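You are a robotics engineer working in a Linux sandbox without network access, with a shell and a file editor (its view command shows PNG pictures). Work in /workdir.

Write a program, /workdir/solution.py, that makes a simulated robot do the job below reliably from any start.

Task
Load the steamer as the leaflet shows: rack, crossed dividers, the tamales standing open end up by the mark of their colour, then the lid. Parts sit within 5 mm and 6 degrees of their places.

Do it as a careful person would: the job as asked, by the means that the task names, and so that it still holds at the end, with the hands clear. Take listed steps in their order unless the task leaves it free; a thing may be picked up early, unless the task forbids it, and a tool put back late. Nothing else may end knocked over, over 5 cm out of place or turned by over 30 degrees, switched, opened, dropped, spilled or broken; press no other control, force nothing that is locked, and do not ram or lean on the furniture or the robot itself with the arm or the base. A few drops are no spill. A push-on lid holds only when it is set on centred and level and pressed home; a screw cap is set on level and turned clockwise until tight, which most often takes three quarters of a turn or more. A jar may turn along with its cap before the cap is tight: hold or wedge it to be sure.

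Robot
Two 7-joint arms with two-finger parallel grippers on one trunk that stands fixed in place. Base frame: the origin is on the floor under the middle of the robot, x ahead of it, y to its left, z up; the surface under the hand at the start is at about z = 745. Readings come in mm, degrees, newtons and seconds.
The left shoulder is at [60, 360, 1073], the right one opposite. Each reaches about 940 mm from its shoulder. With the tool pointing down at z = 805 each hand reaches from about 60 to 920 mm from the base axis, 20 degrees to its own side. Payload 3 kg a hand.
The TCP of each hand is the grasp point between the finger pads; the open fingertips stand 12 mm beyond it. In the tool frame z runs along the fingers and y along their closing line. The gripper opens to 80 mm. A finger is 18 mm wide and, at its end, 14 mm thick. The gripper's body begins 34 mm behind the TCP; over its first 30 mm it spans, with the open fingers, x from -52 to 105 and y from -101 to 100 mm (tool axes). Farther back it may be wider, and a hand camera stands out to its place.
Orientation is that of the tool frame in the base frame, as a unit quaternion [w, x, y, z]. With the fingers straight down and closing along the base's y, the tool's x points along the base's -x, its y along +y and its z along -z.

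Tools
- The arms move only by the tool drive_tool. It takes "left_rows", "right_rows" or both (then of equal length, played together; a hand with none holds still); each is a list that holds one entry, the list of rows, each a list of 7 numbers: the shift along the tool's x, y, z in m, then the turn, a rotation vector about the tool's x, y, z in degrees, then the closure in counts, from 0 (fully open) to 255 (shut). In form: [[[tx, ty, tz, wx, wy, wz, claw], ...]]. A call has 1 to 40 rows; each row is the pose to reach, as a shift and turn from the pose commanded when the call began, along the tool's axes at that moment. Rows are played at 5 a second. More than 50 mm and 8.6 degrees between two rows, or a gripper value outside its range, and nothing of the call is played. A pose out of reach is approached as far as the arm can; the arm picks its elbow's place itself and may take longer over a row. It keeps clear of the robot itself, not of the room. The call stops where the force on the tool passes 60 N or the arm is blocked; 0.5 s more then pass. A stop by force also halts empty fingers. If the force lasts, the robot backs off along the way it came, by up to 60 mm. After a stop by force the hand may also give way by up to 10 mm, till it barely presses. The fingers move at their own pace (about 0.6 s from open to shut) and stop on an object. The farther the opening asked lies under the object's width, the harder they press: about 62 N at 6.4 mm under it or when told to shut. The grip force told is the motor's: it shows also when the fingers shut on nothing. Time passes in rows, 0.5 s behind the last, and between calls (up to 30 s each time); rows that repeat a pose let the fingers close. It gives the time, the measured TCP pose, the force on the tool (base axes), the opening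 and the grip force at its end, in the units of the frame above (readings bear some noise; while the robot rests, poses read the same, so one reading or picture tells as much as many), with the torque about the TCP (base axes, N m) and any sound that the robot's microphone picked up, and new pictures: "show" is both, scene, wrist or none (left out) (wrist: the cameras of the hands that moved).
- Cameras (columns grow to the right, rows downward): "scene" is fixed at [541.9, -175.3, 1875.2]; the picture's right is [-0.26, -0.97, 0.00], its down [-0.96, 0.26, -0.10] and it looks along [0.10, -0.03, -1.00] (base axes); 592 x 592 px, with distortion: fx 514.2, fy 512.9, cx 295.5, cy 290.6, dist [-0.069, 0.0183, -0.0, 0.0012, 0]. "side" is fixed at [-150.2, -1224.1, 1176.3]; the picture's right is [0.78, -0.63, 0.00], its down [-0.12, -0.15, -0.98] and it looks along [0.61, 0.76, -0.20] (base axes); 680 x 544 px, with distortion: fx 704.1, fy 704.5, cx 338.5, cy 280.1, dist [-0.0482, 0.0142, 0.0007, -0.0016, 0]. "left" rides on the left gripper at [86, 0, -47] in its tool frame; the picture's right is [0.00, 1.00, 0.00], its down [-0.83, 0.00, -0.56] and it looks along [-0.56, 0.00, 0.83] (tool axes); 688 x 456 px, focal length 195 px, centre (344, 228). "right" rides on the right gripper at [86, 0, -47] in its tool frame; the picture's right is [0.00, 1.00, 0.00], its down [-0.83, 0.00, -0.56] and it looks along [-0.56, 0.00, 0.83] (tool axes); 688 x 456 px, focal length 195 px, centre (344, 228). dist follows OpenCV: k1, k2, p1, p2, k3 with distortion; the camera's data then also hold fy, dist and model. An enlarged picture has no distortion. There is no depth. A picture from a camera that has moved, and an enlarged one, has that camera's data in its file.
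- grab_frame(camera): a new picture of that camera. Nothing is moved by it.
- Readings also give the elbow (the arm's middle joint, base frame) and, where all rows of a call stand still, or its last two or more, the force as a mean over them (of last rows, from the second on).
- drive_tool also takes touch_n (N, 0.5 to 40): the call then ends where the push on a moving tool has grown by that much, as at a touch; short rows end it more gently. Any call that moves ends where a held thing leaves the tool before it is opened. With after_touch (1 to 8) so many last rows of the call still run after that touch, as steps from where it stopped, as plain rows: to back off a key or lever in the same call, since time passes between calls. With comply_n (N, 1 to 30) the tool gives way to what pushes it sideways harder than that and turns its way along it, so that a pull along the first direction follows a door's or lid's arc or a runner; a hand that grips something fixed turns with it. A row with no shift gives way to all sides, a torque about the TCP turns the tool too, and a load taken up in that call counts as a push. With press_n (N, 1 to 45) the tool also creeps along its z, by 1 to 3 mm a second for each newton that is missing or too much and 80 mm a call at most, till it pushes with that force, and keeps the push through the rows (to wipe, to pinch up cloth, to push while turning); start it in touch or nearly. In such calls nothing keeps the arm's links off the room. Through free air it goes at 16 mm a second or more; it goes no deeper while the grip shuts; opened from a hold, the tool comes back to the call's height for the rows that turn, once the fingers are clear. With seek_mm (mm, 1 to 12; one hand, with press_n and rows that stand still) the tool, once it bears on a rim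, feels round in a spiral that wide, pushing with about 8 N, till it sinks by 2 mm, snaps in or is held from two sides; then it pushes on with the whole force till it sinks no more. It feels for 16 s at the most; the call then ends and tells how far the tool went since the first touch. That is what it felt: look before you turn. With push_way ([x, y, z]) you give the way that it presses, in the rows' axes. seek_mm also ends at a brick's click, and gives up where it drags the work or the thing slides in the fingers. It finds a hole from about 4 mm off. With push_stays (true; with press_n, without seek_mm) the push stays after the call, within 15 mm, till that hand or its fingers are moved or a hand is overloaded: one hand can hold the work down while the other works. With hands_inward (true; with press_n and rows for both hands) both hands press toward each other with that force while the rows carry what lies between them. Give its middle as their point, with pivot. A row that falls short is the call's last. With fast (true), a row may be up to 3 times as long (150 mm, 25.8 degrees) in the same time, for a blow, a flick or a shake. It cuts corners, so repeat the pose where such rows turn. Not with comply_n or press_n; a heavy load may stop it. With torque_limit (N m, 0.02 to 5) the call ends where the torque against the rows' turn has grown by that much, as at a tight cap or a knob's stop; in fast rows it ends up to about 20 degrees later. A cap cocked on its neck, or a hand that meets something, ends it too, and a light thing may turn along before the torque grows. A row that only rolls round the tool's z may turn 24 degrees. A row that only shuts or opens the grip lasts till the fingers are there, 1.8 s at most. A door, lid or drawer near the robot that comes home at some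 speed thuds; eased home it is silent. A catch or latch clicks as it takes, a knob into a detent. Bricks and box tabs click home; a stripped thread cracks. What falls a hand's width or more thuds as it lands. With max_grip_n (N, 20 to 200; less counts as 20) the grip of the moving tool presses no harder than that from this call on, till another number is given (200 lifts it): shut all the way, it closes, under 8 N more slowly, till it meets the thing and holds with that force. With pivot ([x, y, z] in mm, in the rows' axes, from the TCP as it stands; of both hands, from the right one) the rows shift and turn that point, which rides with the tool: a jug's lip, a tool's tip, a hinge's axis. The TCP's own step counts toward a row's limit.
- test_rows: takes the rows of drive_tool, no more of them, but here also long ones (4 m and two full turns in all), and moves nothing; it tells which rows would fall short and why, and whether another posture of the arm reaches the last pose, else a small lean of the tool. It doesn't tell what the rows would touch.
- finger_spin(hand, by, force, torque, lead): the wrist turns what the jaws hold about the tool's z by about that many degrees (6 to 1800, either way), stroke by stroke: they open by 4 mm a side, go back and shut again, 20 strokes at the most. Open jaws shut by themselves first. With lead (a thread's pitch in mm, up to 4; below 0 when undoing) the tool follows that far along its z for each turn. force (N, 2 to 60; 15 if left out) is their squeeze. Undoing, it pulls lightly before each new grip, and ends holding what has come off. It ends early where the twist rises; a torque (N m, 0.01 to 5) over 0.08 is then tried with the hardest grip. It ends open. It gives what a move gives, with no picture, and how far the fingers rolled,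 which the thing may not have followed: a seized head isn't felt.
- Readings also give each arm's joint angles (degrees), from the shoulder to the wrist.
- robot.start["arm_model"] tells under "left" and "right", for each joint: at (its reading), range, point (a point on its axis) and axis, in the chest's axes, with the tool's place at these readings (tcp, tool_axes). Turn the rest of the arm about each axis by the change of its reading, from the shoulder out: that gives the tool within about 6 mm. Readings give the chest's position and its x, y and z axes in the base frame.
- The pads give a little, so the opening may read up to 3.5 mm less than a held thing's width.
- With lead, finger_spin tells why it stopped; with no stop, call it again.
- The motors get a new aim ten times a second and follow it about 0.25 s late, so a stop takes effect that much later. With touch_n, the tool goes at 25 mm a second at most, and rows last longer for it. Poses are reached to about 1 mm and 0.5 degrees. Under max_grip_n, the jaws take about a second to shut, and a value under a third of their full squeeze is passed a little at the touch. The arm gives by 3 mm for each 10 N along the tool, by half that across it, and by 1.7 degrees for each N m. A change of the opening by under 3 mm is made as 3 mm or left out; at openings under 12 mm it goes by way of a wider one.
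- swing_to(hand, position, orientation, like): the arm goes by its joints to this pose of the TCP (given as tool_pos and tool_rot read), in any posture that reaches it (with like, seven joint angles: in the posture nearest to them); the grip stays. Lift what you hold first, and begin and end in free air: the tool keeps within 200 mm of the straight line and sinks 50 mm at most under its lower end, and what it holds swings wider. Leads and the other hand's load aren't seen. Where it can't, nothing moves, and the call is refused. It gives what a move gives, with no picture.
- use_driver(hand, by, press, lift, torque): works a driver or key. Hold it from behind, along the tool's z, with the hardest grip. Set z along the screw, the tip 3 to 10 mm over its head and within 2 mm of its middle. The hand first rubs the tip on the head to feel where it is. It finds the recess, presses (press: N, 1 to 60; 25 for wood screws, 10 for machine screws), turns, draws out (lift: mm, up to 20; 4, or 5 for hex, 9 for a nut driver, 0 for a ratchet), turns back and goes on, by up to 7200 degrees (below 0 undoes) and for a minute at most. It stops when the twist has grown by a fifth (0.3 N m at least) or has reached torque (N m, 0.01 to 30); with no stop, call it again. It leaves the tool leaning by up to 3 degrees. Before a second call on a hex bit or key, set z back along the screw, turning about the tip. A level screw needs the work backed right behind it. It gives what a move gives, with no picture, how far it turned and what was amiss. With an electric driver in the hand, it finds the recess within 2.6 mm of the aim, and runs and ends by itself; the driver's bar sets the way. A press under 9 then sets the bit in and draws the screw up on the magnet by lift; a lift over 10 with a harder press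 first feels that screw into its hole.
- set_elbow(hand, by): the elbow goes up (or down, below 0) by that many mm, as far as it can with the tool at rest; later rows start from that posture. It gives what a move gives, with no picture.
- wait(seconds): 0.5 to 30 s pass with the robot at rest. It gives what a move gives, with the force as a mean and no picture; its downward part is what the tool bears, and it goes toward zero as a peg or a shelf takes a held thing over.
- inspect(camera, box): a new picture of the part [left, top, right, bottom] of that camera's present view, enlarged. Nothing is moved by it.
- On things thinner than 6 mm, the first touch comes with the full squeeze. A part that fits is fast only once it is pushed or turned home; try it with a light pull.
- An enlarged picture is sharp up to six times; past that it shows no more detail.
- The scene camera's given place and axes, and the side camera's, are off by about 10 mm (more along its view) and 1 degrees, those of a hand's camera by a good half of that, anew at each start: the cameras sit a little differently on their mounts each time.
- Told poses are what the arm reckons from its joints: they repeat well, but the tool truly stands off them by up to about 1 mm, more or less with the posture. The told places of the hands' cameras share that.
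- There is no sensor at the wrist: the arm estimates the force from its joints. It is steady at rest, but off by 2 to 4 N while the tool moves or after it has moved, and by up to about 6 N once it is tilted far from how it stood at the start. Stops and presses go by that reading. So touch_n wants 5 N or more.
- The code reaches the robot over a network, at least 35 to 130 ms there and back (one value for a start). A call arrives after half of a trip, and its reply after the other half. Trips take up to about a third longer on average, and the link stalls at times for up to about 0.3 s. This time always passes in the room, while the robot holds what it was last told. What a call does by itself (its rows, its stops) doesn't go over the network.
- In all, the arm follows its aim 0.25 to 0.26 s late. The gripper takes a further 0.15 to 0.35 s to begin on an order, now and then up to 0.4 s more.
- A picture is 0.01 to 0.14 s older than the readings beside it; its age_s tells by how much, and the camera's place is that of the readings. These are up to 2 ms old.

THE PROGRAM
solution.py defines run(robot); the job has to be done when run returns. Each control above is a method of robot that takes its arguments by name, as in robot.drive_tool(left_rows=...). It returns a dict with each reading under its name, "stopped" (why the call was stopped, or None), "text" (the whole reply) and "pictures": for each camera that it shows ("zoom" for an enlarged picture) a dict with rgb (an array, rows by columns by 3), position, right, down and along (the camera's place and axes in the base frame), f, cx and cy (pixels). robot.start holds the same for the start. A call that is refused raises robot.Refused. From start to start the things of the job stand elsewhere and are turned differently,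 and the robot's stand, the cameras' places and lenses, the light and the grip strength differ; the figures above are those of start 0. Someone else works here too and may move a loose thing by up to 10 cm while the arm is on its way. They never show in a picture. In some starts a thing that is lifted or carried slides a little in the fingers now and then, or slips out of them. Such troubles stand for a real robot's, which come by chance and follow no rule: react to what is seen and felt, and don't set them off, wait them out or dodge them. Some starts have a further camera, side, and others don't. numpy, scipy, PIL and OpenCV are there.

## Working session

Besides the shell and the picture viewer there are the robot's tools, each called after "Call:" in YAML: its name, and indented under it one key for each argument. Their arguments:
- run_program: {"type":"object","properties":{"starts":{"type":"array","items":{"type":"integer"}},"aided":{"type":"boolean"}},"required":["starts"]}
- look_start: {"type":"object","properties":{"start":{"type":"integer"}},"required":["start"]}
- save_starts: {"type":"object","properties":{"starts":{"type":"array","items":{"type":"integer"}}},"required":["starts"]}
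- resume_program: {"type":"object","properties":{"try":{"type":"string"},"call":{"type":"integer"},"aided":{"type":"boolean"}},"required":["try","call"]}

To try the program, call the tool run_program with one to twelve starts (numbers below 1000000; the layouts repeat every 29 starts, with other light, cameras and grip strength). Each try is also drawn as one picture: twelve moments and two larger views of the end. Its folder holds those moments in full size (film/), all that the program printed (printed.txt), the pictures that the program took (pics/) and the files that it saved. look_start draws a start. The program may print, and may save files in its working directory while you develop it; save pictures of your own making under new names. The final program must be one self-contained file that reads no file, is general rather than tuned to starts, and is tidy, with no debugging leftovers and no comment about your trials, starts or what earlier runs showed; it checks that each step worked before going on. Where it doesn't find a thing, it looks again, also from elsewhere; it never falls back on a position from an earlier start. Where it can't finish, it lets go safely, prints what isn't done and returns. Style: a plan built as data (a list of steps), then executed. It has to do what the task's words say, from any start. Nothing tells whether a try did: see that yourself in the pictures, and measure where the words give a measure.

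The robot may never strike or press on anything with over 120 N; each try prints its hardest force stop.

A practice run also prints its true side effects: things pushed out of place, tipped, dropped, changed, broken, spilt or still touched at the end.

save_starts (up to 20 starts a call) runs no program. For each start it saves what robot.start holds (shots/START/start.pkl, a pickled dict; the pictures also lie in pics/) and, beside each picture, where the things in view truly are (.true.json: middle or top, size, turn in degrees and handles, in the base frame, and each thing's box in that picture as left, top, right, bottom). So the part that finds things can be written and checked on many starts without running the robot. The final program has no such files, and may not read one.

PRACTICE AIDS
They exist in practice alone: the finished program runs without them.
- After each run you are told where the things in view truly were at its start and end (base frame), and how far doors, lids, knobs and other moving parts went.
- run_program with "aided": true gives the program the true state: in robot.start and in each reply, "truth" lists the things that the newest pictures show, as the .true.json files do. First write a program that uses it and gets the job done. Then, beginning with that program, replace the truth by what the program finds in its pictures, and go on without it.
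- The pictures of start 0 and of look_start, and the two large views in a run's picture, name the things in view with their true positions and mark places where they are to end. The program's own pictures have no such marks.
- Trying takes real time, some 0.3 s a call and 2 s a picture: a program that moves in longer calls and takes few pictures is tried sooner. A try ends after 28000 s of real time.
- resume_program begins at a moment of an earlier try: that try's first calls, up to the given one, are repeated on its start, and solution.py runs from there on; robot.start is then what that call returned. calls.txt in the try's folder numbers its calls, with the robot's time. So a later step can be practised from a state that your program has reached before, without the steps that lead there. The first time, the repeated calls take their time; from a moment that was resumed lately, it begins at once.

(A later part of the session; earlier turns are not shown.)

View /workdir/v/h1.png

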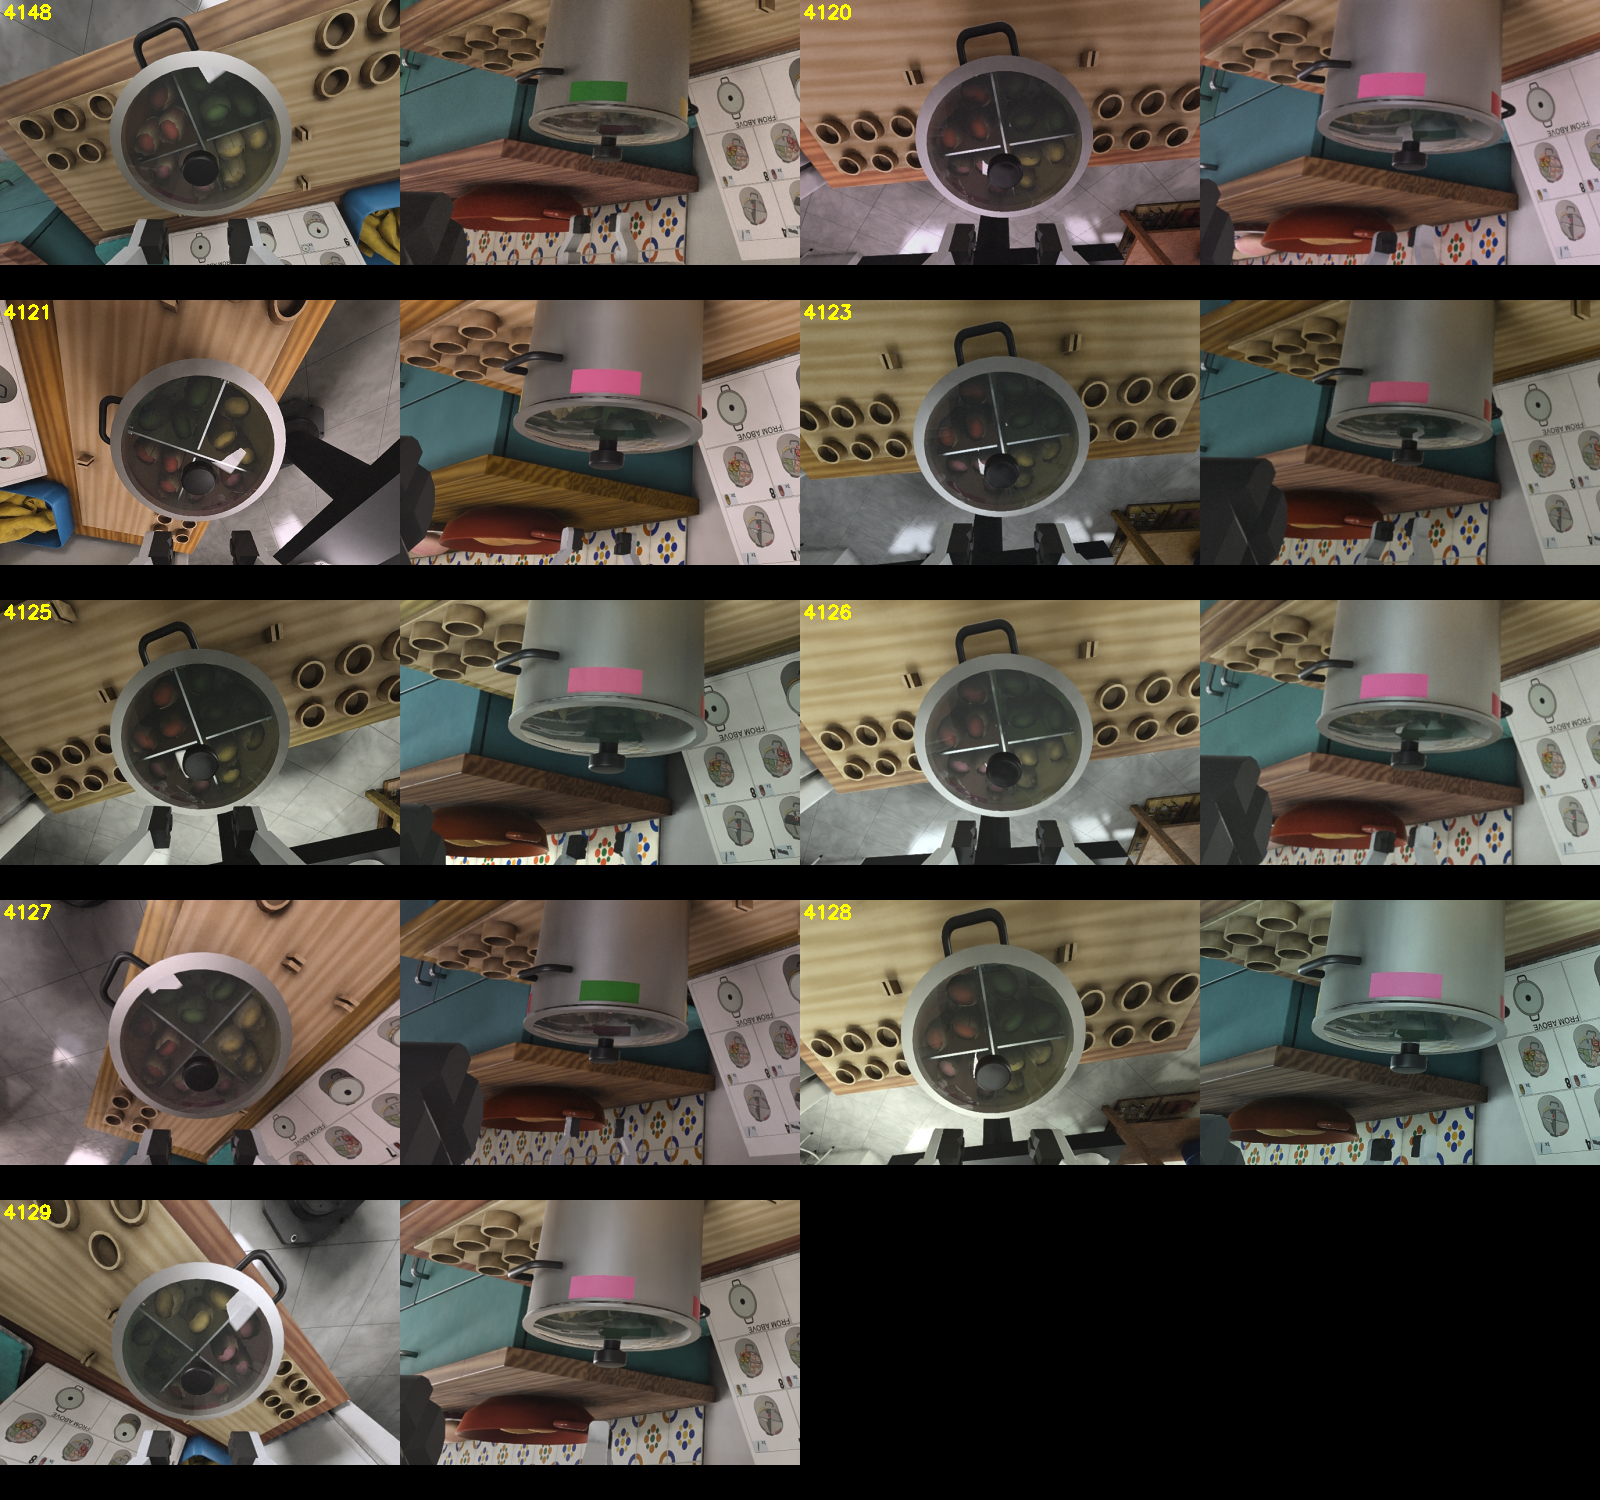

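View /workdir/runs/090_start4122/film.png

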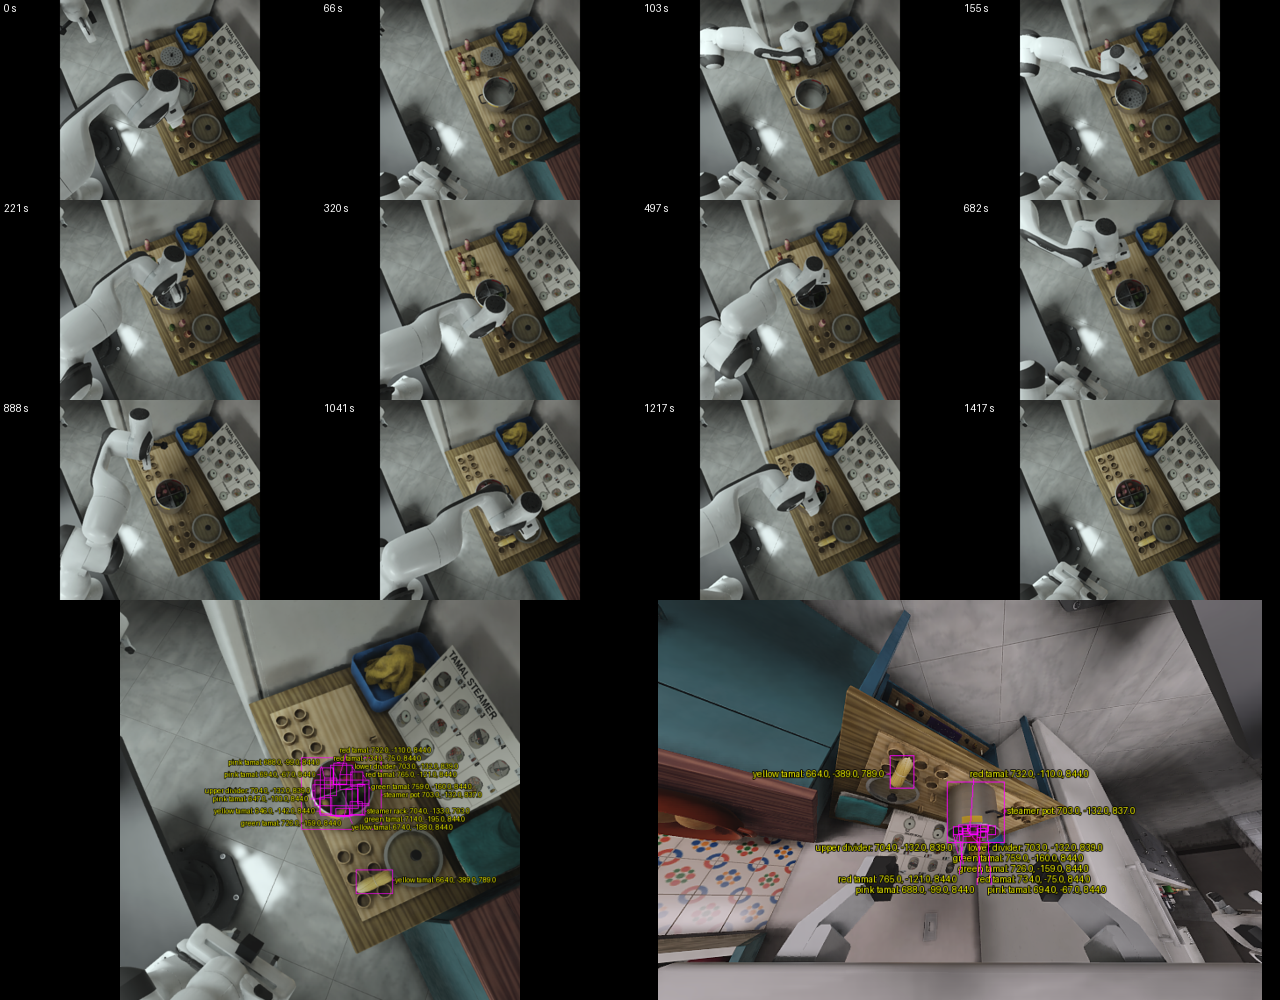

